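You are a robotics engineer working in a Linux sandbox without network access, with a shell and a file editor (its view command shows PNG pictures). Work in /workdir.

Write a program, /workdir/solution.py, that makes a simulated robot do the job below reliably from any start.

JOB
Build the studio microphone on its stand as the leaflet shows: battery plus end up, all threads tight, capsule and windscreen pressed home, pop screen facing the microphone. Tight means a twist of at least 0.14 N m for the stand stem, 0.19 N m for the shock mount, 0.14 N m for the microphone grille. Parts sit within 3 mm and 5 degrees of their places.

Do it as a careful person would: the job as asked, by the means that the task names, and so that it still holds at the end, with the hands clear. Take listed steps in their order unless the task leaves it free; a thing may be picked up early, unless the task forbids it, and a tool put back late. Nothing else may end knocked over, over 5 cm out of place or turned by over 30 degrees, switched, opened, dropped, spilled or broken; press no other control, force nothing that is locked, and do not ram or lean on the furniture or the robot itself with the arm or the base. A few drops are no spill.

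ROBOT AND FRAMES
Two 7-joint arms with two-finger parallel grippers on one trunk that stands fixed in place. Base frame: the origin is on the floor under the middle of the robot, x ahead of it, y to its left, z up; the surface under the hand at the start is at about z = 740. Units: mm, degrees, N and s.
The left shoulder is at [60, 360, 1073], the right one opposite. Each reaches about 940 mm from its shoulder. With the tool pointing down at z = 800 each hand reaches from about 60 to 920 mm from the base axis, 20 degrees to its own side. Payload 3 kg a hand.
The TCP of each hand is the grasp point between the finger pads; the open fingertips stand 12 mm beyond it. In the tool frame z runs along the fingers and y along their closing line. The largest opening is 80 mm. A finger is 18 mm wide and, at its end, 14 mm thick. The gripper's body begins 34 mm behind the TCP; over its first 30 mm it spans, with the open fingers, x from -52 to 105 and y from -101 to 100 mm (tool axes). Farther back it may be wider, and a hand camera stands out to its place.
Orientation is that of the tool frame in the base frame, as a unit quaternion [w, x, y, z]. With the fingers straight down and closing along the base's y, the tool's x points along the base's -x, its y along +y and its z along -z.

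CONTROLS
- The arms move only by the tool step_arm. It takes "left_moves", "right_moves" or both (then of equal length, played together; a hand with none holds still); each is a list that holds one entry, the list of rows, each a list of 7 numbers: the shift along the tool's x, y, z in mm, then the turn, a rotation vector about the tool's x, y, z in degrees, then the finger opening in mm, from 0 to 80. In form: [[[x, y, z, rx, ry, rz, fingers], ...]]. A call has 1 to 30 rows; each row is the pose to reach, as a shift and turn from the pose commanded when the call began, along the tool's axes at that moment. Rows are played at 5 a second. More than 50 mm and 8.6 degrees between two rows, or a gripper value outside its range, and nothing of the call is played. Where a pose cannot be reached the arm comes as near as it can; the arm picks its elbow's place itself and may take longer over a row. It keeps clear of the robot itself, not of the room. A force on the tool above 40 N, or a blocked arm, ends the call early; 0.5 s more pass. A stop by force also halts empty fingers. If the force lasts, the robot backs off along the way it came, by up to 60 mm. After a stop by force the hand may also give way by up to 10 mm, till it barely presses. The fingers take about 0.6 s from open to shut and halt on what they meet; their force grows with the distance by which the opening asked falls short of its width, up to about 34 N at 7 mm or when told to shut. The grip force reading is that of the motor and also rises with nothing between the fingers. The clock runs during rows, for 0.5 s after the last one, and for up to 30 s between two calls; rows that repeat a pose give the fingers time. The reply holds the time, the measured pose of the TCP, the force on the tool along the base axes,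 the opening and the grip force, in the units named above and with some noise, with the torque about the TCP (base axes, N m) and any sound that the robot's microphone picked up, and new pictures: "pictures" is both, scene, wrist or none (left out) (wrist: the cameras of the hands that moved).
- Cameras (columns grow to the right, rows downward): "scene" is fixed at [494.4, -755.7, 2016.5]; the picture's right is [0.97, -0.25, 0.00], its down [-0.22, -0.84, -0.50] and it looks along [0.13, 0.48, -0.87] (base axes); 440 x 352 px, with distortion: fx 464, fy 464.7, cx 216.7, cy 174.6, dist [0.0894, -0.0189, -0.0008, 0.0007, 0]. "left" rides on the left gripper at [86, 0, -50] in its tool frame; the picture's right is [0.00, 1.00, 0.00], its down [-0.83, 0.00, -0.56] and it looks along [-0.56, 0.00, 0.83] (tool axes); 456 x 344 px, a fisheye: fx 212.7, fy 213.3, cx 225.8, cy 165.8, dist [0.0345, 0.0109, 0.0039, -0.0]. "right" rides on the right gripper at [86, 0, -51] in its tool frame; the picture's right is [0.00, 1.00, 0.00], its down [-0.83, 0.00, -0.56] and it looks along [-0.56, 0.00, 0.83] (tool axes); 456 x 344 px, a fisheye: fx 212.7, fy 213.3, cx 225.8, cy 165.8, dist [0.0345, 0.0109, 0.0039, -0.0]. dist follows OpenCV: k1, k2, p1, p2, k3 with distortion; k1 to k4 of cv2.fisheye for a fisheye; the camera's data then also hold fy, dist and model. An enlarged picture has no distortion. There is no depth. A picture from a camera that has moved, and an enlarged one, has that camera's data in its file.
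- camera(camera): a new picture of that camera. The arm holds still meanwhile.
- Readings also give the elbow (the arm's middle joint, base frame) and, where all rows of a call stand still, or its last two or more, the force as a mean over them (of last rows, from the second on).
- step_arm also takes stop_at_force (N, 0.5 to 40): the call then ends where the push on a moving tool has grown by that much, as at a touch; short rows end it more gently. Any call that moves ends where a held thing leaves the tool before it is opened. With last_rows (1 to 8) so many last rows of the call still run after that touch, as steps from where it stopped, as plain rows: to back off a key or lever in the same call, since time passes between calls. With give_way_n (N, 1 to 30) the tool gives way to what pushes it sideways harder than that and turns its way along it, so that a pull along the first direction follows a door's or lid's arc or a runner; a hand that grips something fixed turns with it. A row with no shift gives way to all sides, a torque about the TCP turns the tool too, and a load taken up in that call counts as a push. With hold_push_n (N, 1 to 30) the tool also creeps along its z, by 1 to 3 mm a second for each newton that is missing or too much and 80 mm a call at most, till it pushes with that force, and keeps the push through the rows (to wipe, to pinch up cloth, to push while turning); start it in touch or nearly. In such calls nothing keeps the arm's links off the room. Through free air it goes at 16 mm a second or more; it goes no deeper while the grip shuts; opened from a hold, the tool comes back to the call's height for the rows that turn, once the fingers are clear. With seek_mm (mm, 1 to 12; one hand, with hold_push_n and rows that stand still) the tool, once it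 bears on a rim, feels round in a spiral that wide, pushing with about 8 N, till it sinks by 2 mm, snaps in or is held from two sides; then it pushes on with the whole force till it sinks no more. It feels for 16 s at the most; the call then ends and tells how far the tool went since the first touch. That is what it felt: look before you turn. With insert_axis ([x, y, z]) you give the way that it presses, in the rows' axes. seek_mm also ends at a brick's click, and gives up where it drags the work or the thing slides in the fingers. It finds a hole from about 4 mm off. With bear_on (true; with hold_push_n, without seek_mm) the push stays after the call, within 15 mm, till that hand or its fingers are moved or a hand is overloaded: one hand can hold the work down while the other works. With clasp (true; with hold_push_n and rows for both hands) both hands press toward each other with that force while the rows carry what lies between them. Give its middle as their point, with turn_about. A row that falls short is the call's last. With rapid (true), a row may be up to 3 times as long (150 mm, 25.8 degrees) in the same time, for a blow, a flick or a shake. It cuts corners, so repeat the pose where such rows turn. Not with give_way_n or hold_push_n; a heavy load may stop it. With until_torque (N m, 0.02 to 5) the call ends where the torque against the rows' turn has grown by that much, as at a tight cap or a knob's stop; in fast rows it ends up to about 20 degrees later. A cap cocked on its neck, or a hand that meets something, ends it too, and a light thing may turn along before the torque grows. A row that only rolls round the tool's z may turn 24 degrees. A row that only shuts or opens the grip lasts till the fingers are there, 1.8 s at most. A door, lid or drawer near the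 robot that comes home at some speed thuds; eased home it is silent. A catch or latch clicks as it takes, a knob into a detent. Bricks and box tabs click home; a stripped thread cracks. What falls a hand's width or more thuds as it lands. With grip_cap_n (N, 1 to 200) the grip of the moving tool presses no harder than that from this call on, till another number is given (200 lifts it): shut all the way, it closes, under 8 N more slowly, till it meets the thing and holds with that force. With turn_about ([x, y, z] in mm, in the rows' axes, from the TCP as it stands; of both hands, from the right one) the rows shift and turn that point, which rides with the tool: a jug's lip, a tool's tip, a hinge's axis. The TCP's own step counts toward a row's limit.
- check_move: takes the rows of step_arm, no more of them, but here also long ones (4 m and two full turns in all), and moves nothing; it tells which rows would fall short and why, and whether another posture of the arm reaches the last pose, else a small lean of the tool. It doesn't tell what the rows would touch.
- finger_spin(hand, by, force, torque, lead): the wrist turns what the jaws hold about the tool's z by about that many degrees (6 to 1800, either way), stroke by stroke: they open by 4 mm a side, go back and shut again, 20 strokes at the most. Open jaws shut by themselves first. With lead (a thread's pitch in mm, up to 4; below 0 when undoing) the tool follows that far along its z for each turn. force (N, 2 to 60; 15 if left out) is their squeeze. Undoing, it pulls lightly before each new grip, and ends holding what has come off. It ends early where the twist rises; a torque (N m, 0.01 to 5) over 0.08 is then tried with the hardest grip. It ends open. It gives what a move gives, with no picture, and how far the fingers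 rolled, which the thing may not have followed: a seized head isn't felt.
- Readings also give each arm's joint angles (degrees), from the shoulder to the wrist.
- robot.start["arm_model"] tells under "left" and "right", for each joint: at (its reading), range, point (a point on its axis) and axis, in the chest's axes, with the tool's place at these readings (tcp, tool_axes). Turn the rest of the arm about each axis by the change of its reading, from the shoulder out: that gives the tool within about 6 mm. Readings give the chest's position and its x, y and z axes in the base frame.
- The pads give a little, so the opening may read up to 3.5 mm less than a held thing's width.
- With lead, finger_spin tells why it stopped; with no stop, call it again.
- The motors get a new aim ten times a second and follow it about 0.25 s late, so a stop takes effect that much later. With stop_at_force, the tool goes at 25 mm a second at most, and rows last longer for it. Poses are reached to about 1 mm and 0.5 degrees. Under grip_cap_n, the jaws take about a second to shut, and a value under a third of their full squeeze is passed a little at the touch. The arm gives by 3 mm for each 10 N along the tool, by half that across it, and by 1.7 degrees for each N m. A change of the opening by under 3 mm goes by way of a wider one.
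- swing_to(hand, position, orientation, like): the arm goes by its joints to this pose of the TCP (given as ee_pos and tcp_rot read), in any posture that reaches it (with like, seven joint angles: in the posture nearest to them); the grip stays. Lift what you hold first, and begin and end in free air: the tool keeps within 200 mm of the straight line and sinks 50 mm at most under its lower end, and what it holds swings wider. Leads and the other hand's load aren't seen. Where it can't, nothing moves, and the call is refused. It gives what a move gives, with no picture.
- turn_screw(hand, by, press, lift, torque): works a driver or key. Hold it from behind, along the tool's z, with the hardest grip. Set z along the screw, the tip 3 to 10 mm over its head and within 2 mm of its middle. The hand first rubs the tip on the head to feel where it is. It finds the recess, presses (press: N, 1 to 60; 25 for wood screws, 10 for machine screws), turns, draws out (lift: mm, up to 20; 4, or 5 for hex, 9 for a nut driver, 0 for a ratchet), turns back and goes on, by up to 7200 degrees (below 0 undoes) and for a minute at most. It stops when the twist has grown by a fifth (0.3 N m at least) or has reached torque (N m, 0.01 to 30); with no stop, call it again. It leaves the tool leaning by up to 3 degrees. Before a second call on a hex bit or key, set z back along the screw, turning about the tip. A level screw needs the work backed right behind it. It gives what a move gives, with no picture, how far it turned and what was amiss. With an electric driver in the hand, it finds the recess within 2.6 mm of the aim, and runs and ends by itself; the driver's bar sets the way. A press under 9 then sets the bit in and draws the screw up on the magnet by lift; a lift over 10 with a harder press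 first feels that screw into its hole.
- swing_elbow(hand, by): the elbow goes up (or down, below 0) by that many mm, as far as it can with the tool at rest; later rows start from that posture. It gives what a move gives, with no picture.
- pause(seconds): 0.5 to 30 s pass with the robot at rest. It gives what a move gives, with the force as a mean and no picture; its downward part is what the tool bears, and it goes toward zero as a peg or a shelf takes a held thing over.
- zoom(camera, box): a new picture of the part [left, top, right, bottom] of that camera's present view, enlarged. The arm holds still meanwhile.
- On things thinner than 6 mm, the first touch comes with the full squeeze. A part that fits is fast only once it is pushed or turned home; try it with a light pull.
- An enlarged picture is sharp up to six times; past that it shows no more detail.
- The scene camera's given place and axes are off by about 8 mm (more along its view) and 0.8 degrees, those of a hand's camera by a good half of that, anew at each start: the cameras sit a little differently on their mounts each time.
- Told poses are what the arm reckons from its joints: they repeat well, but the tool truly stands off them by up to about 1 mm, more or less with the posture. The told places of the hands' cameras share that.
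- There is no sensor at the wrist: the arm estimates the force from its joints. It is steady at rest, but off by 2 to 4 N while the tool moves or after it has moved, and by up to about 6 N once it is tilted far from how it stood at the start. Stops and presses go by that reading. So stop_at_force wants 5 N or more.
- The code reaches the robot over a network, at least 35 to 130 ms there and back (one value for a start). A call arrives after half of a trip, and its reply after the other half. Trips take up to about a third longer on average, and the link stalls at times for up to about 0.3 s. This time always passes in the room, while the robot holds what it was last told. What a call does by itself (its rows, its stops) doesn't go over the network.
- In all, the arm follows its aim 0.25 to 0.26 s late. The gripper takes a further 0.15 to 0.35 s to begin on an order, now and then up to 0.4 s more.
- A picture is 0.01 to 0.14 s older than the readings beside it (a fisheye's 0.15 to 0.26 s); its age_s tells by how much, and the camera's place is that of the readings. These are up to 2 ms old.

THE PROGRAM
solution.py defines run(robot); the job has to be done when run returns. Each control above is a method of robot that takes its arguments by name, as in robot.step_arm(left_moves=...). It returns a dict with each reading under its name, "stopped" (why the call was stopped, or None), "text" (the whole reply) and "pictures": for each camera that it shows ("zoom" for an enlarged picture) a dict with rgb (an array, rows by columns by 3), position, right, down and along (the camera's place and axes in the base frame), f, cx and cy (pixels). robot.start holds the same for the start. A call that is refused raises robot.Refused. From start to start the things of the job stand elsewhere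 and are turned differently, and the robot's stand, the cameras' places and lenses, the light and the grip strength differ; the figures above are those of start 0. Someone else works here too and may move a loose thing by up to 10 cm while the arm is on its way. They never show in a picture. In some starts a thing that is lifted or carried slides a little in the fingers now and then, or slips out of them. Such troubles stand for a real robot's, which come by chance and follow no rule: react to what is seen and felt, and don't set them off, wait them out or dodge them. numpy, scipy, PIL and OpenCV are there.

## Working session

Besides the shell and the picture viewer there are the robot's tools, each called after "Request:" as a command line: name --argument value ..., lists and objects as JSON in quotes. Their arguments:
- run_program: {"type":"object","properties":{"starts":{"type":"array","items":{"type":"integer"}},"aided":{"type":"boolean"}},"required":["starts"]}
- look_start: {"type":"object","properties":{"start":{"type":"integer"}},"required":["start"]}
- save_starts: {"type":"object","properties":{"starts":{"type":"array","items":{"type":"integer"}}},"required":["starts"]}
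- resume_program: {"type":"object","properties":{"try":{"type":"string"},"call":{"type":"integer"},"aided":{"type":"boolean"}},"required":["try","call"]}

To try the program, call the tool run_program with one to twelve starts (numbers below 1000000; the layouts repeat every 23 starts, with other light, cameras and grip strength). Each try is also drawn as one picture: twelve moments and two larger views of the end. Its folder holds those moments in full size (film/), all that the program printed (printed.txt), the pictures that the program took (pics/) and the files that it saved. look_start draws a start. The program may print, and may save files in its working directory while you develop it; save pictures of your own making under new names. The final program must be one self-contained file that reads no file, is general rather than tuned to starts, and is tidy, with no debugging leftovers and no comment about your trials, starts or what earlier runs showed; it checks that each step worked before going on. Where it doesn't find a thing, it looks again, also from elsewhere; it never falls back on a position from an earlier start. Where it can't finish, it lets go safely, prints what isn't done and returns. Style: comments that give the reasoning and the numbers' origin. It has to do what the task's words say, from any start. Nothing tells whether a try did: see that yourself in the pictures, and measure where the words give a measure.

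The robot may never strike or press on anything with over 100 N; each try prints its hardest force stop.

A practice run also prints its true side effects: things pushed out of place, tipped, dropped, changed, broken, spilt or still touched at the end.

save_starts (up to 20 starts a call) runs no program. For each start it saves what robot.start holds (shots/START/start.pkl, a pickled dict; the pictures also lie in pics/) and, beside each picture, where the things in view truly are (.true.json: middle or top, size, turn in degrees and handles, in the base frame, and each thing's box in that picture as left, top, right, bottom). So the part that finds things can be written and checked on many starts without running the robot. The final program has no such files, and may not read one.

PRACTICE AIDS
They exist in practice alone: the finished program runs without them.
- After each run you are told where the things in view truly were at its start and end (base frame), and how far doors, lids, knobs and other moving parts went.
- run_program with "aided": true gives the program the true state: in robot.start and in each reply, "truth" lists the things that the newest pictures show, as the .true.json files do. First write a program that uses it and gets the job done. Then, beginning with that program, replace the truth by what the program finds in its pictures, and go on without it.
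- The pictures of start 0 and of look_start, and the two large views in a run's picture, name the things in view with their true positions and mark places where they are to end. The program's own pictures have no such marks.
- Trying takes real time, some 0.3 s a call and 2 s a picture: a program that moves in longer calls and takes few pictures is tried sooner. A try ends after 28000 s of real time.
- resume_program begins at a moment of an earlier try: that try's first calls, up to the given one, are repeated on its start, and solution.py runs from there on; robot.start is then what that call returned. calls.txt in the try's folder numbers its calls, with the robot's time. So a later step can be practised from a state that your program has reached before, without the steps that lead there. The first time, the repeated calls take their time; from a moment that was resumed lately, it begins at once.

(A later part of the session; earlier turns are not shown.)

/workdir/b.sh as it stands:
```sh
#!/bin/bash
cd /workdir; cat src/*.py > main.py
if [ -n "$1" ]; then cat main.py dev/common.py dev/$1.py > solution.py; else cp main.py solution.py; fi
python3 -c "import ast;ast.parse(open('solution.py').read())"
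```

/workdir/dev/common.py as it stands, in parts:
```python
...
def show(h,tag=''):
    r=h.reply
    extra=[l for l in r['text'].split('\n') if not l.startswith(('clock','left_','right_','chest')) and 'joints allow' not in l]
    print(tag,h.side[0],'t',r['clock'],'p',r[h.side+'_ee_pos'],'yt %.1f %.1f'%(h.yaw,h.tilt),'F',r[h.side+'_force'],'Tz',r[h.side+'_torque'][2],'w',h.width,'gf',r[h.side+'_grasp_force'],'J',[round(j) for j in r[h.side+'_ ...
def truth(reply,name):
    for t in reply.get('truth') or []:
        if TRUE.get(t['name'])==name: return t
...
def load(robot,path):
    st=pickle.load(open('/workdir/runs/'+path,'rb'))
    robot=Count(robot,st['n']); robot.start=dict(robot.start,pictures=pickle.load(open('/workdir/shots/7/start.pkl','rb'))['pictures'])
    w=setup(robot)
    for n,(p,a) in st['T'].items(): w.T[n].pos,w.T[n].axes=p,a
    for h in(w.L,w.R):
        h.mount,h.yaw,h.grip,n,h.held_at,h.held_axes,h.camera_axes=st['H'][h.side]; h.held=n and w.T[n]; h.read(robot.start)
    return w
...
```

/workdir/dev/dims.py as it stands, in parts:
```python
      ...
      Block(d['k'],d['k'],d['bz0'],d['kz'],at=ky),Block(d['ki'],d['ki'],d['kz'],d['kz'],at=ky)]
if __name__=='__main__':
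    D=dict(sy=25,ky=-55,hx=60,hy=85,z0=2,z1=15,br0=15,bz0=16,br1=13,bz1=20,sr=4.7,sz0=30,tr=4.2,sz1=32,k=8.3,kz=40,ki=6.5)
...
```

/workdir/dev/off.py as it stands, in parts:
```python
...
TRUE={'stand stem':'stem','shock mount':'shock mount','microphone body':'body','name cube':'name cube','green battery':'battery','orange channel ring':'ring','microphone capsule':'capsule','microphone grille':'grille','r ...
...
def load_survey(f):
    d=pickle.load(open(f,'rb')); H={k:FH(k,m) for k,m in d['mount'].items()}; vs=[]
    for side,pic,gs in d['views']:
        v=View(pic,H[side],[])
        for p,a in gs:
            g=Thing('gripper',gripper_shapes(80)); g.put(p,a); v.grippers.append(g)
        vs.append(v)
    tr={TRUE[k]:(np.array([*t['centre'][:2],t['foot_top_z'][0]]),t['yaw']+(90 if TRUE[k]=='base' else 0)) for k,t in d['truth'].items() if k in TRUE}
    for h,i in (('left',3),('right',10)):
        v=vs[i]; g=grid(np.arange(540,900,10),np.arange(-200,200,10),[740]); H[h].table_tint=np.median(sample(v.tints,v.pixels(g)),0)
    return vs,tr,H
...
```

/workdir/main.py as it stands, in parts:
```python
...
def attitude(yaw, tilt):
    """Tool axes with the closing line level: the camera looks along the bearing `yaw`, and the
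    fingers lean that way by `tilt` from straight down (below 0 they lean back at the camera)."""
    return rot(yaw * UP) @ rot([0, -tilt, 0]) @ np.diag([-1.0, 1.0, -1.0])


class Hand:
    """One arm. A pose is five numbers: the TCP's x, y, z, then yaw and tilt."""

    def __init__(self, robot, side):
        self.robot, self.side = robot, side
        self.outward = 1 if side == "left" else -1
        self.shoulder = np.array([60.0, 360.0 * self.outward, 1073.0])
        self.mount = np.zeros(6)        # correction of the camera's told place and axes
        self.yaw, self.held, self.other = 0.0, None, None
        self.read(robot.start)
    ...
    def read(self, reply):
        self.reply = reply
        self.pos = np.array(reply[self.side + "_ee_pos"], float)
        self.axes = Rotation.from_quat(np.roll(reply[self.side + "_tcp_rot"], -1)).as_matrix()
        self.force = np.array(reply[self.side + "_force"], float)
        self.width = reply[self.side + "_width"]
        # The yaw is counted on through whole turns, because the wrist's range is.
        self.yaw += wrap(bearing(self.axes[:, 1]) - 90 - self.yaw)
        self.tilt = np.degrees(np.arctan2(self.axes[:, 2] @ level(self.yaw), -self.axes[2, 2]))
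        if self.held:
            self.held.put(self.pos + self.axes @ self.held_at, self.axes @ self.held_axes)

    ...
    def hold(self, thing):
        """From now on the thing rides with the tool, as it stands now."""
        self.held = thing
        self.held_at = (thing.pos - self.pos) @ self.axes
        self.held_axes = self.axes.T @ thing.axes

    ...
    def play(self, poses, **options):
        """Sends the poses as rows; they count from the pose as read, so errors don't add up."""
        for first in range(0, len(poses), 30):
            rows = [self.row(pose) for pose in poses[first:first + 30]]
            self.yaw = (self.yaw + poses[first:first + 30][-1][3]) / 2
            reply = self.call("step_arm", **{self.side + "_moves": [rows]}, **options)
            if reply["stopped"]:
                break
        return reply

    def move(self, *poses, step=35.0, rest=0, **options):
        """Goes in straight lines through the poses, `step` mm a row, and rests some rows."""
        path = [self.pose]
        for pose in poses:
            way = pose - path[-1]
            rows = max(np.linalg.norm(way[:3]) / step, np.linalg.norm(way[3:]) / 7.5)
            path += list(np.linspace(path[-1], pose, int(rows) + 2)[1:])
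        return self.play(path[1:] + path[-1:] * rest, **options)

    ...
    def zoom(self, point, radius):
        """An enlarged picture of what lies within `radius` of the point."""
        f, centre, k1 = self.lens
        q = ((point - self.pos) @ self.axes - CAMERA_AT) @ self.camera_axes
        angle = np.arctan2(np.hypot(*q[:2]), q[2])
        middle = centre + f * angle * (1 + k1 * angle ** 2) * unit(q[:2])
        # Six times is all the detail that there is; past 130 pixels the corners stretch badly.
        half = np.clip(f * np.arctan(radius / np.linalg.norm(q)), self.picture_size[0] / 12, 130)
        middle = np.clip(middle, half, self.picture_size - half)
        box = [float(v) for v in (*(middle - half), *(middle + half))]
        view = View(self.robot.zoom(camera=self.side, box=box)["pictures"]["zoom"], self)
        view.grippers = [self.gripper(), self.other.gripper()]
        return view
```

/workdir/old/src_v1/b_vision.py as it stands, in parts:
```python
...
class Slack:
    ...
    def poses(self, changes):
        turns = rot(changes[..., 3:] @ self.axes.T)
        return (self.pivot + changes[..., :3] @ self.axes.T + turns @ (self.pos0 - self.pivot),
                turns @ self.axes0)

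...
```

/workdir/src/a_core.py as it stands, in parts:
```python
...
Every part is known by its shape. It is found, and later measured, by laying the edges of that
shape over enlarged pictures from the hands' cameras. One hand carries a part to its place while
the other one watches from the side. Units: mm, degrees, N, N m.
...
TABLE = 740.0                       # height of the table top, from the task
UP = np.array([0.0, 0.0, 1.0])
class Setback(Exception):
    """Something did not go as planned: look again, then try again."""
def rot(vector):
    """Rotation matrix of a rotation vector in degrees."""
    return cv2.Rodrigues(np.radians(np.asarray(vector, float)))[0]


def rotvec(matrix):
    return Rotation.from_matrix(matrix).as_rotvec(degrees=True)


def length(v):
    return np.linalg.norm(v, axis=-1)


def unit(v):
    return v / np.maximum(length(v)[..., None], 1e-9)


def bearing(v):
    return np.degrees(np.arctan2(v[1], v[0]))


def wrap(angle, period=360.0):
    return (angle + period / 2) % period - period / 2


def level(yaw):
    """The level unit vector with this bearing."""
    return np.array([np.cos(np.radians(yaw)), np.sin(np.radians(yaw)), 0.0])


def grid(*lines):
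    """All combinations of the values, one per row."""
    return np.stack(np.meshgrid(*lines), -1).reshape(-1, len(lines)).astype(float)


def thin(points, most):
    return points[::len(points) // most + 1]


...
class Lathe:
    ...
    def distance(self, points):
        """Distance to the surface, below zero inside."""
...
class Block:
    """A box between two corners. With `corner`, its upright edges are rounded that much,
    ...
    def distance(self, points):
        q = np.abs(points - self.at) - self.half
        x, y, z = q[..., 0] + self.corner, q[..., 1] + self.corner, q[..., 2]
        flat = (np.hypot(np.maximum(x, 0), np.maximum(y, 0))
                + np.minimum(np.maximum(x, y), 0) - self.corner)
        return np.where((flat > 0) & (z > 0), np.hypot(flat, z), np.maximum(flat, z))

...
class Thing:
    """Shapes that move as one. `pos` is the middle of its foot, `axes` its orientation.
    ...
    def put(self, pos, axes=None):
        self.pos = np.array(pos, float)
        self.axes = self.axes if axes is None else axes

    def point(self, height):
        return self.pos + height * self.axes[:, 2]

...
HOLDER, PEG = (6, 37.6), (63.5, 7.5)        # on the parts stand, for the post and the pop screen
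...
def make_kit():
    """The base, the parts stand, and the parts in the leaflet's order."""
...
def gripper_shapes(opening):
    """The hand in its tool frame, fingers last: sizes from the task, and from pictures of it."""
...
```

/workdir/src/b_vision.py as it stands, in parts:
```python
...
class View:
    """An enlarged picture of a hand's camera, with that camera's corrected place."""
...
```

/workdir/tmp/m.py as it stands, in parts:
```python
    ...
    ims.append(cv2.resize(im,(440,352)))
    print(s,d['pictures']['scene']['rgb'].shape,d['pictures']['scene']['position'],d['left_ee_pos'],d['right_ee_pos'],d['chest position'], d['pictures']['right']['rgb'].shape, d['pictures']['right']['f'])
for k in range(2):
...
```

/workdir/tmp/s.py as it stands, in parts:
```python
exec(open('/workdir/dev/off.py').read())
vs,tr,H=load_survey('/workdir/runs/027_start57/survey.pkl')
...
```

```bash
cd /workdir && for r in 013 015 016 017 023 024; do echo == $r; grep -i "stroke\|slow\|tight\|step" runs/${r}_start7/printed.txt | cut -c1-170 | tail -32; done
```

```text
== 013
108.6 [739.4  99.2 792.5] [1, 57, 27, 78, -29, 52, -125] 34.6 None ['fingers rolled: 720.0', 'strokes: 5']
162.7 [737.9 100.6 791.7] [14, 53, 9, 80, -10, 49, -37] 34.2 the twist at the wrist rose to the torque asked for ['fingers rolled: 434.0', 'strokes: 6', 'stopped: the twi
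205.1 [737.7 102.3 792.8] [13, 53, 10, 80, -12, 48, -43] 34.6 the twist at the wrist rose to the torque asked for ['fingers rolled: 175.0', 'strokes: 6', 'stopped: the tw
CHECKPOINT stem_tight 45
== 015
  stroke 0 140 -0.13 -0.03 [-3.3 -1.9  0.7] 57.6 [(82.0, 739.0, 101.0, 804.0, 0), (-73.0, 739.0, 101.0, 760.0, 0)] []
  stroke 1 139 0.07 -0.06 [-5.6 -1.1  1.2] 55.7  []
  stroke 2 139 -0.02 0.02 [-3.  -1.3  1.8] 57.3  []
  stroke 3 140 0.0 0.02 [-3.  -2.4  1.8] 57.3 [(23.0, 739.0, 101.0, 802.0, 0), (-73.0, 739.0, 101.0, 760.0, 0)] []
  stroke 4 140 0.01 -0.11 [-3.1 -0.6  0.4] 55.7  []
  stroke 5 140 -0.06 -0.11 [-4.7  1.3  0.9] 57.0  []
  stroke 6 140 -0.01 -0.07 [-3.1 -1.8  0.6] 57.3 [(-37.0, 739.0, 101.0, 801.0, 0), (-73.0, 739.0, 101.0, 760.0, 0)] []
  stroke 7 93 0.01 -0.11 [-2.   0.6 -0.1] 56.0 [(-128.0, 739.0, 100.0, 800.0, 0), (-66.0, 739.0, 100.0, 760.0, 0)] ['stopped in row 10 (left hand): the torque grew by the
== 016
== 017
== 023
== 024
  stroke 0 120 0.01 -0.07 [-1.8 -1.6  0.4] 41.3 [(109.0, 739.0, 101.0, 927.0, 1), (-111.0, 739.0, 101.0, 817.0, 1)] []
  stroke 1 120 -0.05 0.06 [-2.  -0.7 -0.3] 41.0  []
  stroke 2 120 -0.04 0.09 [-2.   0.  -0.7] 41.6  []
  stroke 3 120 0.01 0.16 [-2.8 -0.8  1.5] 41.3 [(108.0, 739.0, 101.0, 926.0, 0), (-112.0, 739.0, 100.0, 817.0, 0)] []
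  stroke 4 120 -0.06 -0.04 [-2.1 -0.8  1.5] 41.0  []
  stroke 5 120 0.07 -0.01 [-3.1 -0.2  1.6] 41.6  []
  stroke 6 120 0.02 -0.04 [-3.5 -1.4 -0.2] 41.3 [(107.0, 739.0, 101.0, 925.0, 1), (-112.0, 739.0, 101.0, 817.0, 1)] []
  stroke 7 120 -0.16 -0.01 [-3.7  0.5  0.3] 41.0  []
  stroke 8 119 -0.05 0.12 [-1.   1.5 -0.1] 41.0  []
  stroke 9 20 -0.03 -0.04 [-1.7  1.1 -1. ] 41.0 [(-135.0, 739.0, 100.0, 925.0, 0), (-115.0, 739.0, 100.0, 817.0, 0)] ['stopped in row 3 (left hand): the torque grew by th
```

```bash
cd /workdir && cat dev/e7.py dev/e8.py | cut -c1-220; for r in 014 016 017 024; do echo == $r; tail -42 runs/${r}_start7/printed.txt | cut -c1-190 | grep -v "^  stroke [0-6]"; done
```

```text
def run(robot):
    w=load(robot,'013_start7/ck_stem_tight.pkl'); L,R,T=w.L,w.R,w.T
    L.yaw-=360; L.held=None; L.grip=40; T['stem'].put([739.6,100,760],np.eye(3))
    L.move(L.pose+[0,0,140,0,0])
    pick(w,L,'shock mount',42,-20,0,58)
    z0=hover(w,L,'shock mount',T['stem'],np.array([0,0,50.6]),20,0,obs=65)
    sink(L,z0,14); print(yaws(L,'shock mount')); save(w,'mount_on')
    L.held=None
    spin(L,58,40,140,15,14,'shock mount','stem')
    save(w,'mount_seated')
    L.fingers(68); L.move(np.array([*L.pos,0,0])); L.fingers(0,grip_cap_n=200)
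    for i in range(8):
        d=stroke(L,2,1,0); t=tz(L); e=extra(L); L.call('pause',seconds=1)
        print(i,'%.1f'%L.yaw,t,tz(L),L.force,yaws(L,'shock mount','stem','base'),e)
def run(robot):
    w=load(robot,'015_start7/ck_mount_seated.pkl'); L,R,T=w.L,w.R,w.T; w.robot.n=127
    T['stem'].put([739,100,760],np.eye(3)); T['shock mount'].put([739,100,799.7],np.eye(3))
    release(L,58,100); back(R)
    pick(w,L,'body',88,-20,0,30)
    L.move(np.array([*L.pos[:2],970,L.yaw,0]))
    z0=hover(w,L,'body',T['shock mount'],np.array([0,0,49.8]),20,0,obs=65)
    sink(L,z0,45,step=2.5); print(yaws(L,'body')); save(w,'body_in')
    sink(L,z0,45,force=20); print(yaws(L,'body'),extra(L))
    for i in range(3):
        d=stroke(L,3,1.5,0); print(tz(L),yaws(L,'body','shock mount'),extra(L))
    release(L,30); print(yaws(L,'body'))
    save(w,'body_done')
== 014
289.94995625789875 [737.9 102.  793. ]
[739.3 100.1 792.2] 0.01
shut 0.0 [-2.6 -2.1  1.3] 20.8 [(-73.0, 739.0, 100.0), (-90.0, 739.0, 75.0)]
0 327.3 0.31 0.28 [-1.8 -0.1  1.3] [(-75.0, 739.0, 100.0), (-90.0, 739.0, 75.0)] []
1 324.8 0.62 0.5 [-2.1 -1.2  2.2] [(-76.0, 739.0, 100.0), (-90.0, 739.0, 75.0)] []
2 321.7 0.54 0.43 [-3.6 -0.2  0.5] [(-76.0, 739.0, 100.0), (-90.0, 739.0, 75.0)] []
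3 318.6 0.49 0.32 [-1.  -0.1 -0.3] [(-76.0, 739.0, 100.0), (-90.0, 739.0, 75.0)] []
4 315.3 0.37 0.28 [ 0.1 -2.7 -0.8] [(-76.0, 739.0, 100.0), (-90.0, 739.0, 75.0)] []
5 312.6 0.5 0.38 [-1.4  0.4  1.7] [(-76.0, 739.0, 100.0), (-90.0, 739.0, 75.0)] []
6 309.4 0.36 0.24 [-0.2  0.2  2.5] [(-76.0, 739.0, 100.0), (-90.0, 739.0, 75.0)] []
7 306.3 0.15 0.05 [-2.   0.6 -0.2] [(-76.0, 739.0, 100.0), (-90.0, 739.0, 75.0)] []
8 303.1 0.03 -0.06 [0.1 1.  1.8] [(-76.0, 739.0, 100.0), (-90.0, 739.0, 75.0)] []
9 300.3 0.1 -0.01 [-0.5 -0.5  2.5] [(-76.0, 739.0, 100.0), (-90.0, 739.0, 75.0)] []
10 297.4 0.42 0.27 [-1.6  0.9  0.5] [(-76.0, 739.0, 100.0), (-90.0, 739.0, 75.0)] []
11 294.7 0.52 0.42 [-0.6  1.1  2.7] [(-76.0, 739.0, 100.0), (-90.0, 739.0, 75.0)] []
12 291.8 0.53 0.36 [-1.8  1.9  1.5] [(-76.0, 739.0, 100.0), (-90.0, 739.0, 75.0)] []
13 288.7 0.46 0.3 [-1.1  0.  -0.2] [(-76.0, 739.0, 100.0), (-90.0, 739.0, 75.0)] []
[(-76.0, 739.0, 100.0), (-90.0, 739.0, 75.0)]
== 016
body seen [711.61 -71.71 740.04] [0.61 0.29 0.04] [0.86]
at l t 336.4 p [728.3, 4.6, 921.8] yt -18.4 -0.2 F [4.6, 12.7, 6.8] Tz -0.19 w 46.4 gf 0.0 J [-10, 73, 74, 65, -66, 82, 33]  left hand out of reach, approached as far as the arm can: row 1 (
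shut l t 338.2 p [728.3, 4.5, 922.0] yt -18.4 -0.1 F [3.5, 13.1, 7.7] Tz -0.12 w 0.0 gf 27.1 J [-10, 73, 74, 65, -66, 82, 33]  stops so far: 1, the hardest at 40 N
lifted l t 339.1 p [728.3, 4.5, 922.0] yt -18.4 -0.1 F [3.3, 13.4, 7.6] Tz -0.12 w 0.0 gf 27.7 J [-10, 73, 74, 65, -66, 82, 33]  left hand out of reach, approached as far as the arm can: row
hover l t 345.0 p [706.6, 166.0, 1036.5] yt 20.0 0.0 F [-0.7, 1.4, 1.4] Tz 0.0 w 0.0 gf 27.5 J [-37, 57, 81, 87, -56, 84, 66]  stops so far: 2, the hardest at 40 N
 1 held [ 0.33 -0.01  0.34 -0.04 -0.31] target [ 0.31 -0.43  0.29] off [1.22 2.44 2.78] [0.11 0.83] [-0.  0. -0.]
 2 held [ 0.07  0.11 -0.12  0.15  0.04] target [ 0.33 -0.42  0.3 ] off [-0.33  2.62  2.03] [0.1  0.84] [-1.1 -1.3 -0.4]
  exact 2 [-0.33  0.52 -0.27  0.    0.  ]
  sunk 44.6 F [0.1 0.1 0.4]  [706.8 163.2 989.9] []
[(-142.0, 711.0, -72.0, 740.0, 0)]
CHECKPOINT body_in 147
  sunk 45.3 F [-1.   1.1  0.2]  [707.  163.6 989.2] []
[(-142.0, 711.0, -72.0, 740.0, 0)] ['stops so far: 2, the hardest at 40 N']
0.05 [(-142.0, 711.0, -72.0, 740.0, 0), (-142.0, 739.0, 100.0, 800.0, 0)] ['stops so far: 2, the hardest at 40 N']
0.11 [(-142.0, 711.0, -72.0, 740.0, 0), (-142.0, 739.0, 100.0, 800.0, 0)] ['stops so far: 2, the hardest at 40 N']
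0.06 [(-142.0, 711.0, -72.0, 740.0, 0), (-142.0, 739.0, 100.0, 800.0, 0)] ['stops so far: 2, the hardest at 40 N']
[(-142.0, 711.0, -72.0, 740.0, 0)]
CHECKPOINT body_done 159
== 017
body seen [711.32 -72.98 740.01] [ 0.32 -0.98  0.01] [0.85]
at l t 341.2 p [710.9, -73.6, 827.6] yt -20.0 -0.3 F [-1.6, 1.5, 0.3] Tz -0.04 w 46.4 gf 0.1 J [30, 63, 7, 56, -7, 62, 16] 
shut l t 342.9 p [711.0, -73.6, 827.9] yt -20.0 -0.4 F [-0.4, 0.7, 0.9] Tz 0.01 w 29.4 gf 39.1 J [30, 63, 7, 56, -7, 62, 16] 
lifted l t 344.6 p [710.7, -72.7, 888.2] yt -20.0 -0.2 F [-0.8, 1.5, -1.1] Tz 0.0 w 29.4 gf 39.1 J [29, 57, 8, 58, -6, 66, 16] 
hover l t 351.8 p [738.8, 99.8, 939.5] yt 20.0 0.2 F [-0.9, 1.5, -1.8] Tz -0.05 w 29.4 gf 38.8 J [21, 39, 0, 80, 0, 60, 41] 
 1 held [-0.59 -0.42 -0.03 -0.28 -0.16] target [ 0.08 -0.27  0.27] off [0.19 0.33 1.82] [0.89 0.82] [-0.  0. -0.]
 2 held [-0.36 -0.41 -0.14 -0.25 -0.06] target [ 0.04 -0.28  0.35] off [0.29 0.4  1.62] [0.84 0.78] [-2.  -1.7  0. ]
  exact 2 [-0.51  0.7   0.02 -0.   -0.1 ]
  sunk 32.5 F [-0.3  1.7  1.8] stopped [737.9  99.3 905.4] []
[(-102.0, 738.0, 100.0, 817.0, 0)]
CHECKPOINT body_in 149
  sunk 32.9 F [-5.1  2.  19.4]  [739.3  99.4 905. ] []
[(-102.0, 739.0, 100.0, 817.0, 0)] []
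0.04 [(-106.0, 740.0, 100.0, 817.0, 0), (-142.0, 739.0, 100.0, 800.0, 0)] []
-0.01 [(-108.0, 740.0, 100.0, 817.0, 0), (-142.0, 739.0, 100.0, 800.0, 0)] []
0.07 [(-111.0, 740.0, 100.0, 817.0, 0), (-142.0, 739.0, 100.0, 800.0, 0)] []
[(-111.0, 739.0, 100.0, 817.0, 0)]
CHECKPOINT body_done 161
== 024
 1 held [-0.12  0.13 -0.36 -0.02 -0.05] target [ 0.13 -0.31 -0.25] off [0.42 0.41 3.03] [0.89 0.93] [0. 0. 0.]
  exact [0.12 0.11 0.03 0.   0.21]
  sunk 29.3 F [-1.4  1.2  0.8]  [738.3  99.8 941. ] []
grille seen [725.47 268.79 739.93] [ 0.47 -0.21 -0.07] [0.97]
at l t 547.1 p [725.3, 268.7, 780.5] yt 0.2 0.2 F [-0.4, 0.4, -1.1] Tz -0.02 w 58.2 gf 0.0 J [10, 45, -2, 97, 3, 38, 6] 
shut l t 548.9 p [725.3, 268.8, 780.4] yt 0.2 0.2 F [-1.0, 1.2, -0.3] Tz 0.02 w 41.0 gf 38.8 J [10, 45, -2, 97, 3, 38, 6] 
lifted l t 550.6 p [725.4, 269.0, 839.4] yt 0.2 0.0 F [-1.0, 0.0, -0.9] Tz -0.08 w 41.0 gf 38.9 J [10, 38, -3, 99, 2, 43, 7] 
hover l t 555.5 p [739.6, 99.0, 999.7] yt -0.2 0.0 F [-1.0, 1.7, -0.5] Tz 0.01 w 40.6 gf 38.1 J [20, 36, 1, 76, 0, 67, 21] 
 1 held [ 0.02  0.24 -0.49 -0.18 -0.25] target [ 0.21 -0.15  0.04] off [ 0.46 -0.35  2.45] [0.94 0.89] [-0. -0.  0.]
  exact [ 0.46 -0.05  0.15  0.   -0.  ]
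  sunk 28.8 F [-1.4 -0.1  1.8] stopped [739.8  99.2 968.4] []
[(-131.0, 740.0, 100.0, 928.0, 0), (60.0, 739.0, 100.0, 915.0, 0)]
[(-131.0, 739.0, 100.0, 928.0, 0)]
pre r t 570.6 p [717.6, 22.6, 896.4] yt 75.1 90.0 F [2.1, -4.0, -1.7] Tz 0.44 w 49.9 gf 0.0 J [-2, 52, 26, 93, 104, 57, -152] 
[np.float64(0.708100814819336)] [738.77445095  99.32943476 817.46261288]
holds r t 575.0 p [738.0, 96.4, 897.2] yt 75.2 90.0 F [0.9, -4.3, -2.7] Tz -0.03 w 29.1 gf 38.9 J [7, 59, 27, 79, 104, 50, -148] 
 l t 578.4 p [739.0, 100.1, 969.5] yt -0.2 -0.0 F [-2.3, 0.1, 1.8] Tz 0.05 w 53.8 gf 0.1 J [20, 38, 1, 78, -1, 64, 21] 
CHECKPOINT grille_on 290
  stroke 7 120 -0.16 -0.01 [-3.7  0.5  0.3] 41.0  []
  stroke 8 119 -0.05 0.12 [-1.   1.5 -0.1] 41.0  []
  stroke 9 20 -0.03 -0.04 [-1.7  1.1 -1. ] 41.0 [(-135.0, 739.0, 100.0, 925.0, 0), (-115.0, 739.0, 100.0, 817.0, 0)] ['stopped in row 3 (left hand): the torque grew by the amount asked; the 
CHECKPOINT grille_seated 335
0 -1.0 0.37 0.37 -0.25 [(-137.0, 739.0, 100.0, 925.0, 0), (-116.0, 739.0, 100.0, 817.0, 0), (1.0, 739.0, 100.0, 850.0, 0)] []
1 -3.3 0.39 0.3 -0.32 [(-138.0, 739.0, 100.0, 925.0, 0), (-117.0, 739.0, 100.0, 817.0, 0), (1.0, 739.0, 100.0, 850.0, 0)] []
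2 -5.2 0.35 0.33 -0.28 [(-138.0, 739.0, 100.0, 925.0, 0), (-117.0, 739.0, 100.0, 817.0, 0), (1.0, 739.0, 100.0, 850.0, 0)] []
3 -7.5 0.12 0.06 -0.09 [(-138.0, 739.0, 100.0, 925.0, 0), (-117.0, 739.0, 100.0, 817.0, 0), (1.0, 739.0, 100.0, 850.0, 0)] []
4 -9.8 -0.02 -0.02 0.0 [(-138.0, 739.0, 100.0, 925.0, 0), (-117.0, 739.0, 100.0, 817.0, 0), (1.0, 739.0, 100.0, 850.0, 0)] []
5 -11.4 0.11 0.11 -0.09 [(-138.0, 739.0, 100.0, 925.0, 0), (-117.0, 739.0, 100.0, 817.0, 0), (1.0, 739.0, 100.0, 850.0, 0)] []
6 -13.2 0.4 0.46 -0.19 [(-138.0, 739.0, 100.0, 925.0, 0), (-118.0, 739.0, 100.0, 817.0, 0), (1.0, 739.0, 100.0, 850.0, 0)] []
7 -15.1 0.57 0.44 -0.18 [(-138.0, 739.0, 100.0, 925.0, 0), (-118.0, 739.0, 100.0, 817.0, 0), (1.0, 739.0, 100.0, 850.0, 0)] []
8 -16.9 0.57 0.54 -0.38 [(-139.0, 739.0, 100.0, 925.0, 0), (-118.0, 739.0, 100.0, 817.0, 0), (1.0, 739.0, 100.0, 850.0, 0)] []
9 -19.2 0.42 0.4 -0.29 [(-141.0, 739.0, 100.0, 925.0, 0), (-121.0, 739.0, 100.0, 817.0, 0), (1.0, 739.0, 100.0, 850.0, 0)] []
10 -21.1 0.46 0.42 -0.19 [(-143.0, 739.0, 101.0, 925.0, 0), (-122.0, 739.0, 101.0, 817.0, 0), (1.0, 739.0, 100.0, 850.0, 0)] []
11 -23.4 0.32 0.19 -0.09 [(-145.0, 739.0, 101.0, 925.0, 0), (-125.0, 739.0, 101.0, 817.0, 0), (1.0, 739.0, 100.0, 850.0, 0)] []
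CHECKPOINT grille_done 380
```

```bash
cd /workdir && cat > src/c_hand.py <<'E'
# ---------------------------------------------------------------- the hands

CAMERA_AT = np.array([86.0, 0.0, -50.0])    # in the tool frame, from the task
CAMERA_PITCH = 56.0                         # it looks this far below level with the tool upright
# From the robot's arm model: the links, the way from the TCP back to the wrist's last bend,
# and that bend's offset from the tool's axis.
UPPER_ARM, FOREARM, TOOL_LENGTH, WRIST_OFFSET = 326.6, 392.8, 207.0, 88.0
ARM_RADIUS = 70.0


def attitude(yaw, tilt):
    """Tool axes with the closing line level: the camera looks along the bearing `yaw`, and the
    fingers lean that way by `tilt` from straight down (below 0 they lean back at the camera)."""
    return rot(yaw * UP) @ rot([0, -tilt, 0]) * [-1, 1, -1]


def backed(pose, back, up=0.0):
    """The pose drawn back along the fingers, and raised."""
    return pose + [*(up * UP - back * attitude(*pose[3:])[:, 2]), 0, 0]


class Hand:
    """One arm. A pose is five numbers: the TCP's x, y, z, then yaw and tilt."""

    def __init__(self, robot, side):
        self.robot, self.side = robot, side
        self.outward = 1 if side == "left" else -1
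        self.shoulder = np.add(robot.start["chest position"],
                               robot.start["arm_model"][side]["point"][0])
        self.mount = np.zeros(6)        # correction of the camera's told place and axes
        self.table_tint = self.held = self.other = None
        self.read(robot.start)
        self.grip = min(self.width, 80.0)
        start = robot.start["pictures"][side]
        self.lens = start["f"], np.array([start["cx"], start["cy"]]), start["dist"][0]
        self.picture_size = np.array(start["rgb"].shape[1::-1])
        self.camera_axes = self.axes.T @ np.array([start[k] for k in ("right", "down", "along")]).T

    def pose_of(self, pos, axes):
        """The pose with these axes. Its yaw is the one within the range of the last joint,
        which goes 209 degrees inward from the arm's own direction and 119 outward."""
        yaw, middle = bearing(axes[:, 1]) - 90, bearing(pos - self.shoulder) - 45 * self.outward
        tilt = np.degrees(np.arctan2(axes[:, 2] @ level(yaw), -axes[2, 2]))
        return np.array([*pos, middle + wrap(yaw - middle), tilt])

    def posture(self, pose):
        """The arm at this pose with its elbow up: how awkward that is (inf: out of reach), and
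        the middles of balls that cover its wrist and forearm."""
        x, _, z = attitude(*pose[3:]).T
        flange, elbow = pose[:3] - TOOL_LENGTH * z, self.shoulder + 200 * UP
        for _ in range(3):
            offset = unit(elbow - flange - (elbow - flange) @ z * z)
            wrist = flange + WRIST_OFFSET * offset
            span, way = length(wrist - self.shoulder), unit(wrist - self.shoulder)
            along = min((span ** 2 + UPPER_ARM ** 2 - FOREARM ** 2) / (2 * span), UPPER_ARM)
            elbow = (self.shoulder + along * way
                     + np.sqrt(UPPER_ARM ** 2 - along ** 2) * unit(UP - way[2] * way))
        bend = np.degrees(np.arctan2((elbow - wrist) @ offset, (wrist - elbow) @ z))
        turn = (pose[3] - bearing(pose[:3] - self.shoulder)) * self.outward
        roll = np.degrees(np.arctan2(np.cross(x, offset) @ z, x @ offset)) * self.outward
        roll = turn + wrap(roll - turn)
        balls = [flange, *np.linspace(wrist, elbow, 6)]
        if bend < 25:
            # The robot avoids a straight wrist by rolling it to either side.
            balls += [flange + side * WRIST_OFFSET * np.cross(offset, z) for side in (-1, 1)]
        if span > UPPER_ARM + FOREARM - 2 or not -197 < roll < 107 or not 0 < bend < 170:
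            return np.inf, np.array(balls)
        return (abs(pose[4]) / 2 + abs(roll) / 10 + max(0, span - 705) + max(0, 30 - bend),
                np.array(balls))

    def read(self, reply):
        self.reply = reply
        self.pos = np.array(reply[self.side + "_ee_pos"], float)
        self.axes = Rotation.from_quat(np.roll(reply[self.side + "_tcp_rot"], -1)).as_matrix()
        self.pose = self.pose_of(self.pos, self.axes)
        self.width = reply[self.side + "_width"]
        self.joints = reply[self.side + "_joint angles"]
        self.twist = reply[self.side + "_torque"][2]
        if self.held:
            self.held.put(self.pos + self.axes @ self.held_at, self.axes @ self.held_axes)

    def hold(self, thing):
        """From now on the thing rides with the tool, as it stands now."""
        self.held = thing
        self.held_at = (thing.pos - self.pos) @ self.axes
        self.held_axes = self.axes.T @ thing.axes

    def call(self, control, **arguments):
        reply = getattr(self.robot, control)(**arguments)
        for hand in (self, self.other):
            hand.read(reply)
        if self.held and self.width < self.held_width - 4:
            lost, self.held = self.held, None
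            lost.pos = None
            raise Setback(f"the {lost.name} slipped out of the fingers")
        return reply

    def step(self, rows, **options):
        """Plays rows of shifts and turns with the present grip. Returns why it was stopped."""
        rows = [[float(v) for v in (*row, self.grip)] for row in rows]
        return self.call("step_arm", **{self.side + "_moves": [rows]}, **options)["stopped"]

    def rows(self, poses):
        return [(*(pose[:3] - self.pos) @ self.axes, *rotvec(self.axes.T @ attitude(*pose[3:])))
                for pose in poses]

    def move(self, *poses, step=35.0, rest=0, **options):
        """Goes in straight lines through the poses, `step` mm a row, and rests some rows.
        Returns why it was stopped."""
        path = [self.pose]
        for pose in poses:
            way = pose - path[-1]
            count = max(length(way[:3]) / step, length(way[3:]) / 7.5)
            path += list(np.linspace(path[-1], pose, int(count) + 2)[1:])
        path = path[1:] + path[-1:] * rest
        for first in range(0, len(path), 30):
            stopped = self.step(self.rows(path[first:first + 30]), **options)
            if stopped:
                return stopped
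        return None

    def go(self, *poses, within=1.5, **options):
        """A move through free air, which has to arrive."""
        for path in (poses, poses[-1:]):
            stopped = self.move(*path, rest=1, **options)
            if stopped:
                raise Setback(f"the {self.side} hand was stopped: {stopped}")
            if length((self.pose - poses[-1]) * [1, 1, 1, 0.7, 0.7]) < within:
                return
        if length(self.pose - poses[-1]) > 2 * within:
            raise Setback(f"the {self.side} hand falls short of its goal")

    def fingers(self, opening, **options):
        self.grip = float(np.clip(opening, 0, 80))
        self.step([np.zeros(6)], **options)

    def close(self, width, squeeze):
        """Shuts the fingers on something this wide; the pads give by up to 3.5 mm."""
        self.fingers(0, grip_cap_n=squeeze)
        self.held_width = self.width
        if not width - 4.5 < self.width < width + 3:
            raise Setback(f"the fingers shut to {self.width} mm, not {width}")

    def gripper(self):
        thing = Thing("gripper", gripper_shapes(round(self.width)))
        thing.put(self.pos, self.axes)
        return thing

    def zoom(self, point, radius):
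        """An enlarged picture of what lies within `radius` of the point."""
        f, centre, k1 = self.lens
        q = ((point - self.pos) @ self.axes - CAMERA_AT) @ self.camera_axes
        angle = np.arctan2(length(q[:2]), q[2])
        middle = centre + f * angle * (1 + k1 * angle ** 2) * unit(q[:2])
        # Six times is all the detail that there is; past 130 pixels the corners stretch badly.
        half = np.clip(f * np.arctan(radius / length(q)), self.picture_size[0] / 12, 130)
        middle = np.clip(middle, half, self.picture_size - half)
        box = [float(v) for v in (*(middle - half), *(middle + half))]
        picture = self.robot.zoom(camera=self.side, box=box)["pictures"]["zoom"]
        return View(picture, self, [self.gripper(), self.other.gripper()])


E
cat > src/d_plan.py <<'E'
# ---------------------------------------------------------------- planning

APPROACH = 50.0         # a hand comes and leaves along its fingers for this far
# A hold in the part's own frame, with the fingers' opening on the way there.
Grasp = namedtuple("Grasp", "cost width opening tcp axes")
# `turn` is the part's symmetry that is used; `foot` the height at which the part is let go.
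Plan = namedtuple("Plan", "cost hand grasp turn pick place foot")


@functools.cache
def grasps(part):
    """Every way to hold the part with enough of it between the pads and none at the palm."""
    found = []
    for grip in part.grips:
        for height, tilt, side, aside in itertools.product(
                grip.heights, (0, 12, 25, 35, 45, 55, 65, 90, 115, 135), (1, -1), (0, 5, 9, 11.5)):
            facing = rot(grip.phase * UP)
            axes = facing @ attitude(0, side * tilt)
            tcp = height * UP - grip.back * axes[:, 2] - side * aside * facing[:, 0]
            overlap = 0 if aside else 18
            if grip.band:
                # The pads are 18 mm square and reach 12 mm beyond the TCP.
                axis = (np.arange(*grip.band)[:, None] * UP - tcp) @ axes
                overlap = (np.abs(axis[:, ::2] - [0, 3]) < 9).all(1).sum()
            if overlap < 6 or (tilt == 0 and side < 0) or (tilt < 30 and aside > 5):
                continue
            local, shapes = (part.own_skin - tcp) @ axes, gripper_shapes(round(grip.width) + 2)
            room = np.array([shape.distance(local).min() for shape in shapes])
            if room[:6].min() > 3 and room[6:].min() > 0:
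                cost = aside + max(0, 14 - overlap) / 2 + 2 * grip.heights.index(height)
                found += [Grasp(cost + extra, grip.width, round(grip.width) + gap, tcp, axes)
                          for gap, extra in ((14, 0), (8, 12))]
    return found


@functools.cache
def gripper_points(opening):
    return np.vstack([shape.skin(40) for shape in gripper_shapes(opening)])


class Planner:
    """Chooses hands, holds and ways that keep clear of everything."""

    def __init__(self, hands, things, stack):
        self.hands, self.things, self.stack = hands, things, stack
        self.area, self.walls = None, []

    def fence_in(self):
        """What stands round the kit is not known, so the hands keep within 75 mm of the kit's
        own area: up to 160 mm high at the sides, and 270, the leaflet's top, at the back."""
        spread = np.vstack([thing.skin()[:, :2] for thing in self.things if thing.pos is not None])
        self.area = low, high = spread.min(0), spread.max(0)
        self.walls = [Block((high[0] + 75, -2000, 0), (2000, 2000, TABLE + 270)),
                      Block((low[0], high[1] + 75, 0), (2000, 2000, TABLE + 160)),
                      Block((low[0], -2000, 0), (2000, low[1] - 75, TABLE + 160))]

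    def obstacles(self, but=None):
        return np.vstack([thing.skin() for thing in self.things
                          if thing is not but and thing.pos is not None])

    def room(self, hand, pose, opening, obstacles):
        """How far the arm at this pose stays from everything, less a margin: 1.5 mm for the
        fingers, whose place is measured, 5 mm for the hand's body, 10 for the arm."""
        axes, balls = attitude(*pose[3:]), hand.posture(pose)[1]
        outline = gripper_points(opening) @ axes.T + pose[:3]
        margin = np.where(gripper_points(opening)[:, 2] > -30, 1.0, 5.0)
        room = min((outline[:, 2] - margin).min(), balls[:, 2].min() - ARM_RADIUS - 10) - TABLE
        if room < 0:
            return room
        room = 40.0
        for wall in self.walls:
            room = min(room, wall.distance(outline).min(), wall.distance(balls).min() - ARM_RADIUS)
        local = (obstacles - pose[:3]) @ axes
        local = local[(np.abs(local - [25, 0, -100]) < [110, 135, 145]).all(1)]
        for shape, margin in zip(gripper_shapes(opening), [5] * 6 + [1.5] * 4):
            room = min(room, shape.distance(local).min(initial=50) - margin)
        for ball in balls[balls[:, 2] < TABLE + 350]:
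            room = min(room, length(obstacles - ball).min() - ARM_RADIUS - 10)
        return room

    def risk(self, hand, pose, grasp, obstacles):
        """The cost of being close to things at a hold, coming open and leaving shut, or the
        other way round: inf where the arm would touch."""
        least, shut = np.inf, round(grasp.width)
        for back, up, opening in ((0, 0, grasp.opening), (0, 0, shut), (25, 0, grasp.opening),
                                  (APPROACH, 0, grasp.opening), (0, 25, shut), (0, 60, shut),
                                  (APPROACH, 50, grasp.opening), (0, 110, shut)):
            least = min(least, self.room(hand, backed(pose, back, up), opening, obstacles))
            if least < 0:
                return np.inf
        return 25 / (1 + least / 4)

    @staticmethod
    def stances(hand, part, grasp, pos, axes):
        """The reachable poses for this hold on the part at this place, as (cost, turn, pose)."""
        found = []
        for turn in np.arange(0, 360, part.period or 15):
            turned = axes @ rot(turn * UP)
            tool = turned @ grasp.axes
            if abs(tool[2, 1]) < 0.1 and tool[2, 2] < -0.3:
                pose = hand.pose_of(pos + turned @ grasp.tcp, tool)
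                found.append((hand.posture(pose)[0], turn, pose))
        return [stance for stance in found if stance[0] < np.inf]

    @staticmethod
    def watch_pose(hand, point):
        """Where a hand looks at a point of the stand from its own side, clear of the other
        hand and 270 mm over the table."""
        yaw, eye_height = -50 * hand.outward, max(point[2] + 130, TABLE + 300)
        tilt = CAMERA_PITCH - 10 - np.degrees(np.arctan2(eye_height - point[2], 380))
        eye = np.array([*(point - 380 * level(yaw))[:2], eye_height])
        return np.array([*(eye - attitude(yaw, tilt) @ CAMERA_AT), yaw, tilt])

    def watch_cost(self, hand, pose):
        """Two cameras measure best when they look square to each other, and a camera that is
        tipped forward sees only the top of what its hand holds."""
        watch = self.watch_pose(hand.other, pose[:3])
        if length(hand.posture(pose)[1] - watch[:3]).min() < 240:
            return np.inf
        return 25 * abs(level(pose[3]) @ level(watch[3])) + (90 if pose[4] < -1 else 0)

    def transfer(self, part, pos, axes, final, limit=np.inf):
        """The cheapest plan under `limit` that takes the part to this place, or None."""
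        options, slides = [], np.arange(0, part.slide + 1, 2) if final else [0]
        for grasp, hand in itertools.product(grasps(part), self.hands):
            picks = self.stances(hand, part, grasp, part.pos, part.axes)
            places = self.stances(hand, part, grasp, pos, axes) if picks else []
            places = [(cost + (self.watch_cost(hand, pose) if final else 0), turn, pose)
                      for cost, turn, pose in places]
            if places:
                picks, places = (sorted(s, key=lambda s: s[0]) for s in (picks, places))
                options.append((grasp.cost + picks[0][0] + places[0][0], grasp, hand, picks, places))
        obstacles, best = self.obstacles(but=part), None

        def cheapest(hand, grasp, stances, lifts, limit):
            found = np.inf, None, None
            for cost, turn, pose in stances:
                if cost >= min(limit, found[0]):
                    break
                for lift in lifts:
                    total = cost + lift / 2 + self.risk(hand, backed(pose, 0, lift), grasp, obstacles)
                    if total < np.inf:
                        found = min(found, (total, turn, backed(pose, 0, lift)), key=lambda f: f[0])
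                        break
            return found

        for least, grasp, hand, picks, places in sorted(options, key=lambda option: option[0]):
            if least >= limit:
                break
            pick = cheapest(hand, grasp, picks, [0], limit - grasp.cost - places[0][0])
            place = cheapest(hand, grasp, places, slides, limit - grasp.cost - pick[0])
            if grasp.cost + pick[0] + place[0] < limit:
                limit = grasp.cost + pick[0] + place[0]
                best = Plan(limit, hand, grasp, pick[1], pick[2], place[2],
                            place[2][2] - (axes @ grasp.tcp)[2])
        return best

    def free_spots(self, part):
        """Spots on the table well away from other things and near both arms, best first."""
        low, high = self.area
        spots = grid(np.arange(low[0] + 30, high[0], 15), np.arange(low[1], high[1], 15), [TABLE])
        others = [t for t in self.things if t is not part and t.pos is not None]
        free = np.min([length((spots - t.middle)[:, :2]) - t.size for t in others], axis=0)
        near = np.sort([length((spots - hand.shoulder)[:, :2]) for hand in self.hands], axis=0)
        merit = np.minimum(free, 100) - np.maximum(near[1] - 740, 0) / 4 - np.abs(near[0] - 620) / 8
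        merit[free < part.size + 10] = -np.inf
        for _ in range(8):
            spot = spots[merit.argmax()]
            if merit.max() > -np.inf:
                yield spot
            merit[length(spots - spot) < 70] = -np.inf

    def next_move(self, part, pos, axes):
        """How to get the part to its place: (plan, True), or (plan, False) that only moves it
        to a spot from where it can be taken better."""
        direct = self.transfer(part, pos, axes, True)
        limit, best = (direct.cost if direct else np.inf) - 70, (direct, True)
        now = part.pos, part.axes
        # A slender part would not stay standing, so it is laid down.
        leans = (0, 90) if part.height < 8 * length(part.own_skin[part.own_skin[:, 2] < 1, :2]).max() \
            else (90,)
        for spot, lean in itertools.product(list(self.free_spots(part)), leans):
            if limit < 60 or (not best[1] and lean == leans[0] and limit < 200):
                break
            offset, tipped = part.rest(lean)
            for hand in self.hands[:2 if lean else 1]:
                # A lying part is best picked up with its foot away from the arm.
                facing = rot((bearing(spot - hand.shoulder) + 180 if lean else 0) * UP)
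                rest = spot + facing @ offset, facing @ tipped
                first = self.transfer(part, *rest, False, limit - 30)
                if first:
                    part.put(*rest)
                    second = self.transfer(part, pos, axes, True, limit - first.cost)
                    part.put(*now)
                    if second:
                        limit, best = first.cost + second.cost, (first, False)
        if not best[0]:
            raise Setback(f"no hand can take the {part.name} where it is")
        return best

    def lift_needed(self, hand, pose):
        """By how much this pose must be raised to pass 20 mm over everything. Loose things get
        a berth of 100 mm, since someone may have moved them that far."""
        axes = attitude(*pose[3:])
        points = gripper_points(round(hand.width))
        if hand.held:
            load = thin(hand.held.own_skin, 150) @ hand.held_axes.T + hand.held_at
            points = np.vstack([points, load])
        balls = hand.posture(pose)[1]
        radii = np.r_[np.zeros(len(points)), np.full(len(balls), ARM_RADIUS)]
        points = np.vstack([points @ axes.T + pose[:3], balls])
        lowest, tops = points[:, 2] - radii, np.full(len(points), TABLE)
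        for thing in self.things:
            if thing.pos is not None and thing is not hand.held:
                skin = thing.skin() - thing.middle * [1, 1, 0]
                berth = length(skin[:, :2]).max() + (35 if thing in self.stack else 100)
                near = length((points - thing.middle)[:, :2]) < berth + radii
                tops[near] = np.maximum(tops[near], skin[:, 2].max())
        for wall in self.walls:
            near = (np.abs(points - wall.at)[:, :2] < wall.half[:2] + radii[:, None]).all(1)
            tops[near] = np.maximum(tops[near], 2 * wall.half[2] - 20)
        return (tops + 20 - lowest).max()

    def route(self, hand, goal):
        """Poses that go up, across and down to the goal. A load is kept as low as it can be."""
        way = goal - hand.pose
        path = np.linspace(hand.pose, goal, int(max(length(way[:2]) / 30, length(way[3:]) / 7)) + 2)
        needed = np.array([pose[2] + self.lift_needed(hand, pose) for pose in path])
        if not hand.held:
            needed = np.maximum(needed + 10, path[:, 2])
        needed = np.r_[max(needed[0], hand.pos[2]), needed, max(needed[-1], goal[2])]
        # One rise and one descent, each a step early or late, since the arm cuts corners.
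        path[:, 2] = np.minimum(np.maximum.accumulate(needed)[2:],
                                np.maximum.accumulate(needed[::-1])[::-1][:-2])
        return [*path, goal]

    def stroke(self, hand, part):
        """The longest free turn of an upright hand round the part: its first and last yaw."""
        tcp, obstacles = part.point(part.thread.height), self.obstacles(but=part)
        opening, best, run = round(part.grips[0].width) + 12, [], []
        for yaw in bearing(tcp - hand.shoulder) + np.arange(96, -97, -6):
            pose = np.array([*tcp, yaw, 0])
            free = hand.posture(pose)[0] < np.inf and self.room(
                hand, backed(pose, 0, part.seat - part.stop), opening, obstacles) > 3
            run = run + [yaw] if free else []
            best = max(best, run, key=len)
        if len(best) < 6:
            raise Setback(f"there is no room to turn the {part.name}")
        return best[0], best[-1]

    def steadying(self, hand, part):
        """A pose that takes the part from the side, under the other hand, just below its neck."""
        grasp = Grasp(0, part.grips[0].width, 50, None, None)
        obstacles, options = self.obstacles(but=part), []
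        for yaw, tilt in itertools.product(range(20, 140, 10), (90, 80)):
            yaw *= -hand.outward
            pose = np.array([*(part.point(79.5) - 3 * level(yaw)), yaw, tilt])
            room = min(self.room(hand, backed(pose, back, up), grasp.opening, obstacles)
                       for back, up in ((0, 0), (40, 0), (80, 0), (80, 50)))
            if room > 0:
                options.append((hand.posture(pose)[0] + abs(abs(yaw) - 75) / 3 + (90 - tilt)
                                + 25 / (1 + room / 4), pose))
        cost, pose = min(options, key=lambda option: option[0], default=(np.inf, None))
        if cost == np.inf:
            raise Setback(f"the {hand.side} hand can't hold the {part.name}")
        return pose


E
./b.sh; cat > dev/plan_off.py <<'E'
exec(open('/workdir/dev/off.py').read())
TT=json.load(open('/workdir/tmp/truth.json'))
class RB: start=pickle.load(open('/workdir/shots/7/start.pkl','rb'))
def world(s):
    L,R=Hand(RB,'left'),Hand(RB,'right'); L.other,R.other=R,L
    base,stand,parts=make_kit(); O=[base,stand,*parts]; N={t.name:t for t in O}
    for ss in (s,s+23):
        for k,t in TT.get(str(ss),{}).items():
            if k in TRUE: N[TRUE[k]].put([*t['centre'][:2],t['foot_top_z'][0]],rot((t['yaw']+(90 if TRUE[k]=='base' else 0))*UP))
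    if stand.pos is None and parts[9].pos is not None: stand.put(parts[9].pos-parts[9].axes@[*HOLDER,9],parts[9].axes)
    P=Planner((L,R),O,[base]); P.fence_in()
    return P,base,stand,parts
def place(base,part,h): return base.pos+base.axes@[*part.at,h], base.axes@rot((90 if part.period==180 else 0)*UP)
def ps(p): return '%s %3.0f pick y%.0f t%.0f  place y%.0f t%.0f  tcp %s op %d'%(p.hand.side[0],p.cost,*p.pick[3:],*p.place[3:],p.grasp.tcp.round().astype(int)[::2],p.grasp.opening-p.grasp.width)
if __name__=='__main__':
  for s in map(int,sys.argv[1:]):
    P,base,stand,parts=world(s); print('== layout',s,base.pos,[t.name for t in parts if t.pos is None])
    for part in parts:
        pos,axes=place(base,part,part.stop); t0=time.time()
        try:
            if part.pos is not None:
                p,final=P.next_move(part,pos,axes); D=length((part.pos-p.hand.shoulder)[:2])
                print('  %-11s'%part.name,'' if final else 'RELAY to %s'%p.place[:2].round(),ps(p),'D%.0f'%D,'slide %.0f'%(p.foot-pos[2]) if final and part.slide else '','%.1fs'%(time.time()-t0),flush=True)
        except Setback as e: print('  FAIL',part.name,e,part.pos,'%.1fs'%(time.time()-t0))
        part.put(pos,axes); P.stack.append(part)
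        if part.thread:
            h=min(P.hands,key=lambda h:length(part.pos-h.shoulder))
            try: print('     arc',h.side[0],np.round(P.stroke(h,part)),P.steadying(h.other,parts[2]).round() if part.name=='grille' else '')
            except Setback as e: print('  FAIL',e)
        part.put(*place(base,part,part.seat))
E
OMP_NUM_THREADS=1 timeout 500 python3 dev/plan_off.py 7
```

```text
== layout 7 [740.  75. 740.] []
  stem         l  18 pick y-41 t0  place y-45 t0  tcp [ 0 30] op 14 D553  2.2s
     arc l [  75. -117.] 
  shock mount  l  13 pick y-27 t0  place y-45 t0  tcp [ 0 44] op 14 D602  1.8s
     arc l [  75. -117.] 
  body         l   9 pick y-37 t0  place y-45 t0  tcp [ 0 88] op 14 D782  3.0s
  name cube    l  67 pick y29 t0  place y0 t0  tcp [ 0 30] op 14 D691 slide 24 3.1s
  battery      l  44 pick y-43 t0  place y-45 t0  tcp [ 0 44] op 13 D643 slide 30 11.5s
  ring         l  34 pick y-25 t0  place y-45 t0  tcp [ 0 14] op 14 D505  1.4s
  capsule     RELAY to [587. -33.] r  91 pick y202 t-35  place y-15 t-35  tcp [ 9 24] op 13 D890  12.3s
  grille       l  17 pick y-11 t0  place y-45 t0  tcp [ 0 40] op 13 D672  3.1s
     arc l [  75. -117.] [739.  97. 897.  70.  80.]
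  windscreen   l  18 pick y-10 t0  place y-45 t0  tcp [ 0 38] op 14 D545  3.7s
  post         r  62 pick y7 t12  place y90 t12  tcp [ -5 120] op 14 D699  0.6s
  pop screen   r  37 pick y7 t0  place y-0 t0  tcp [  0 100] op 14 D666  0.1s<string>:984: RuntimeWarning: invalid value encountered in scalar subtract
```

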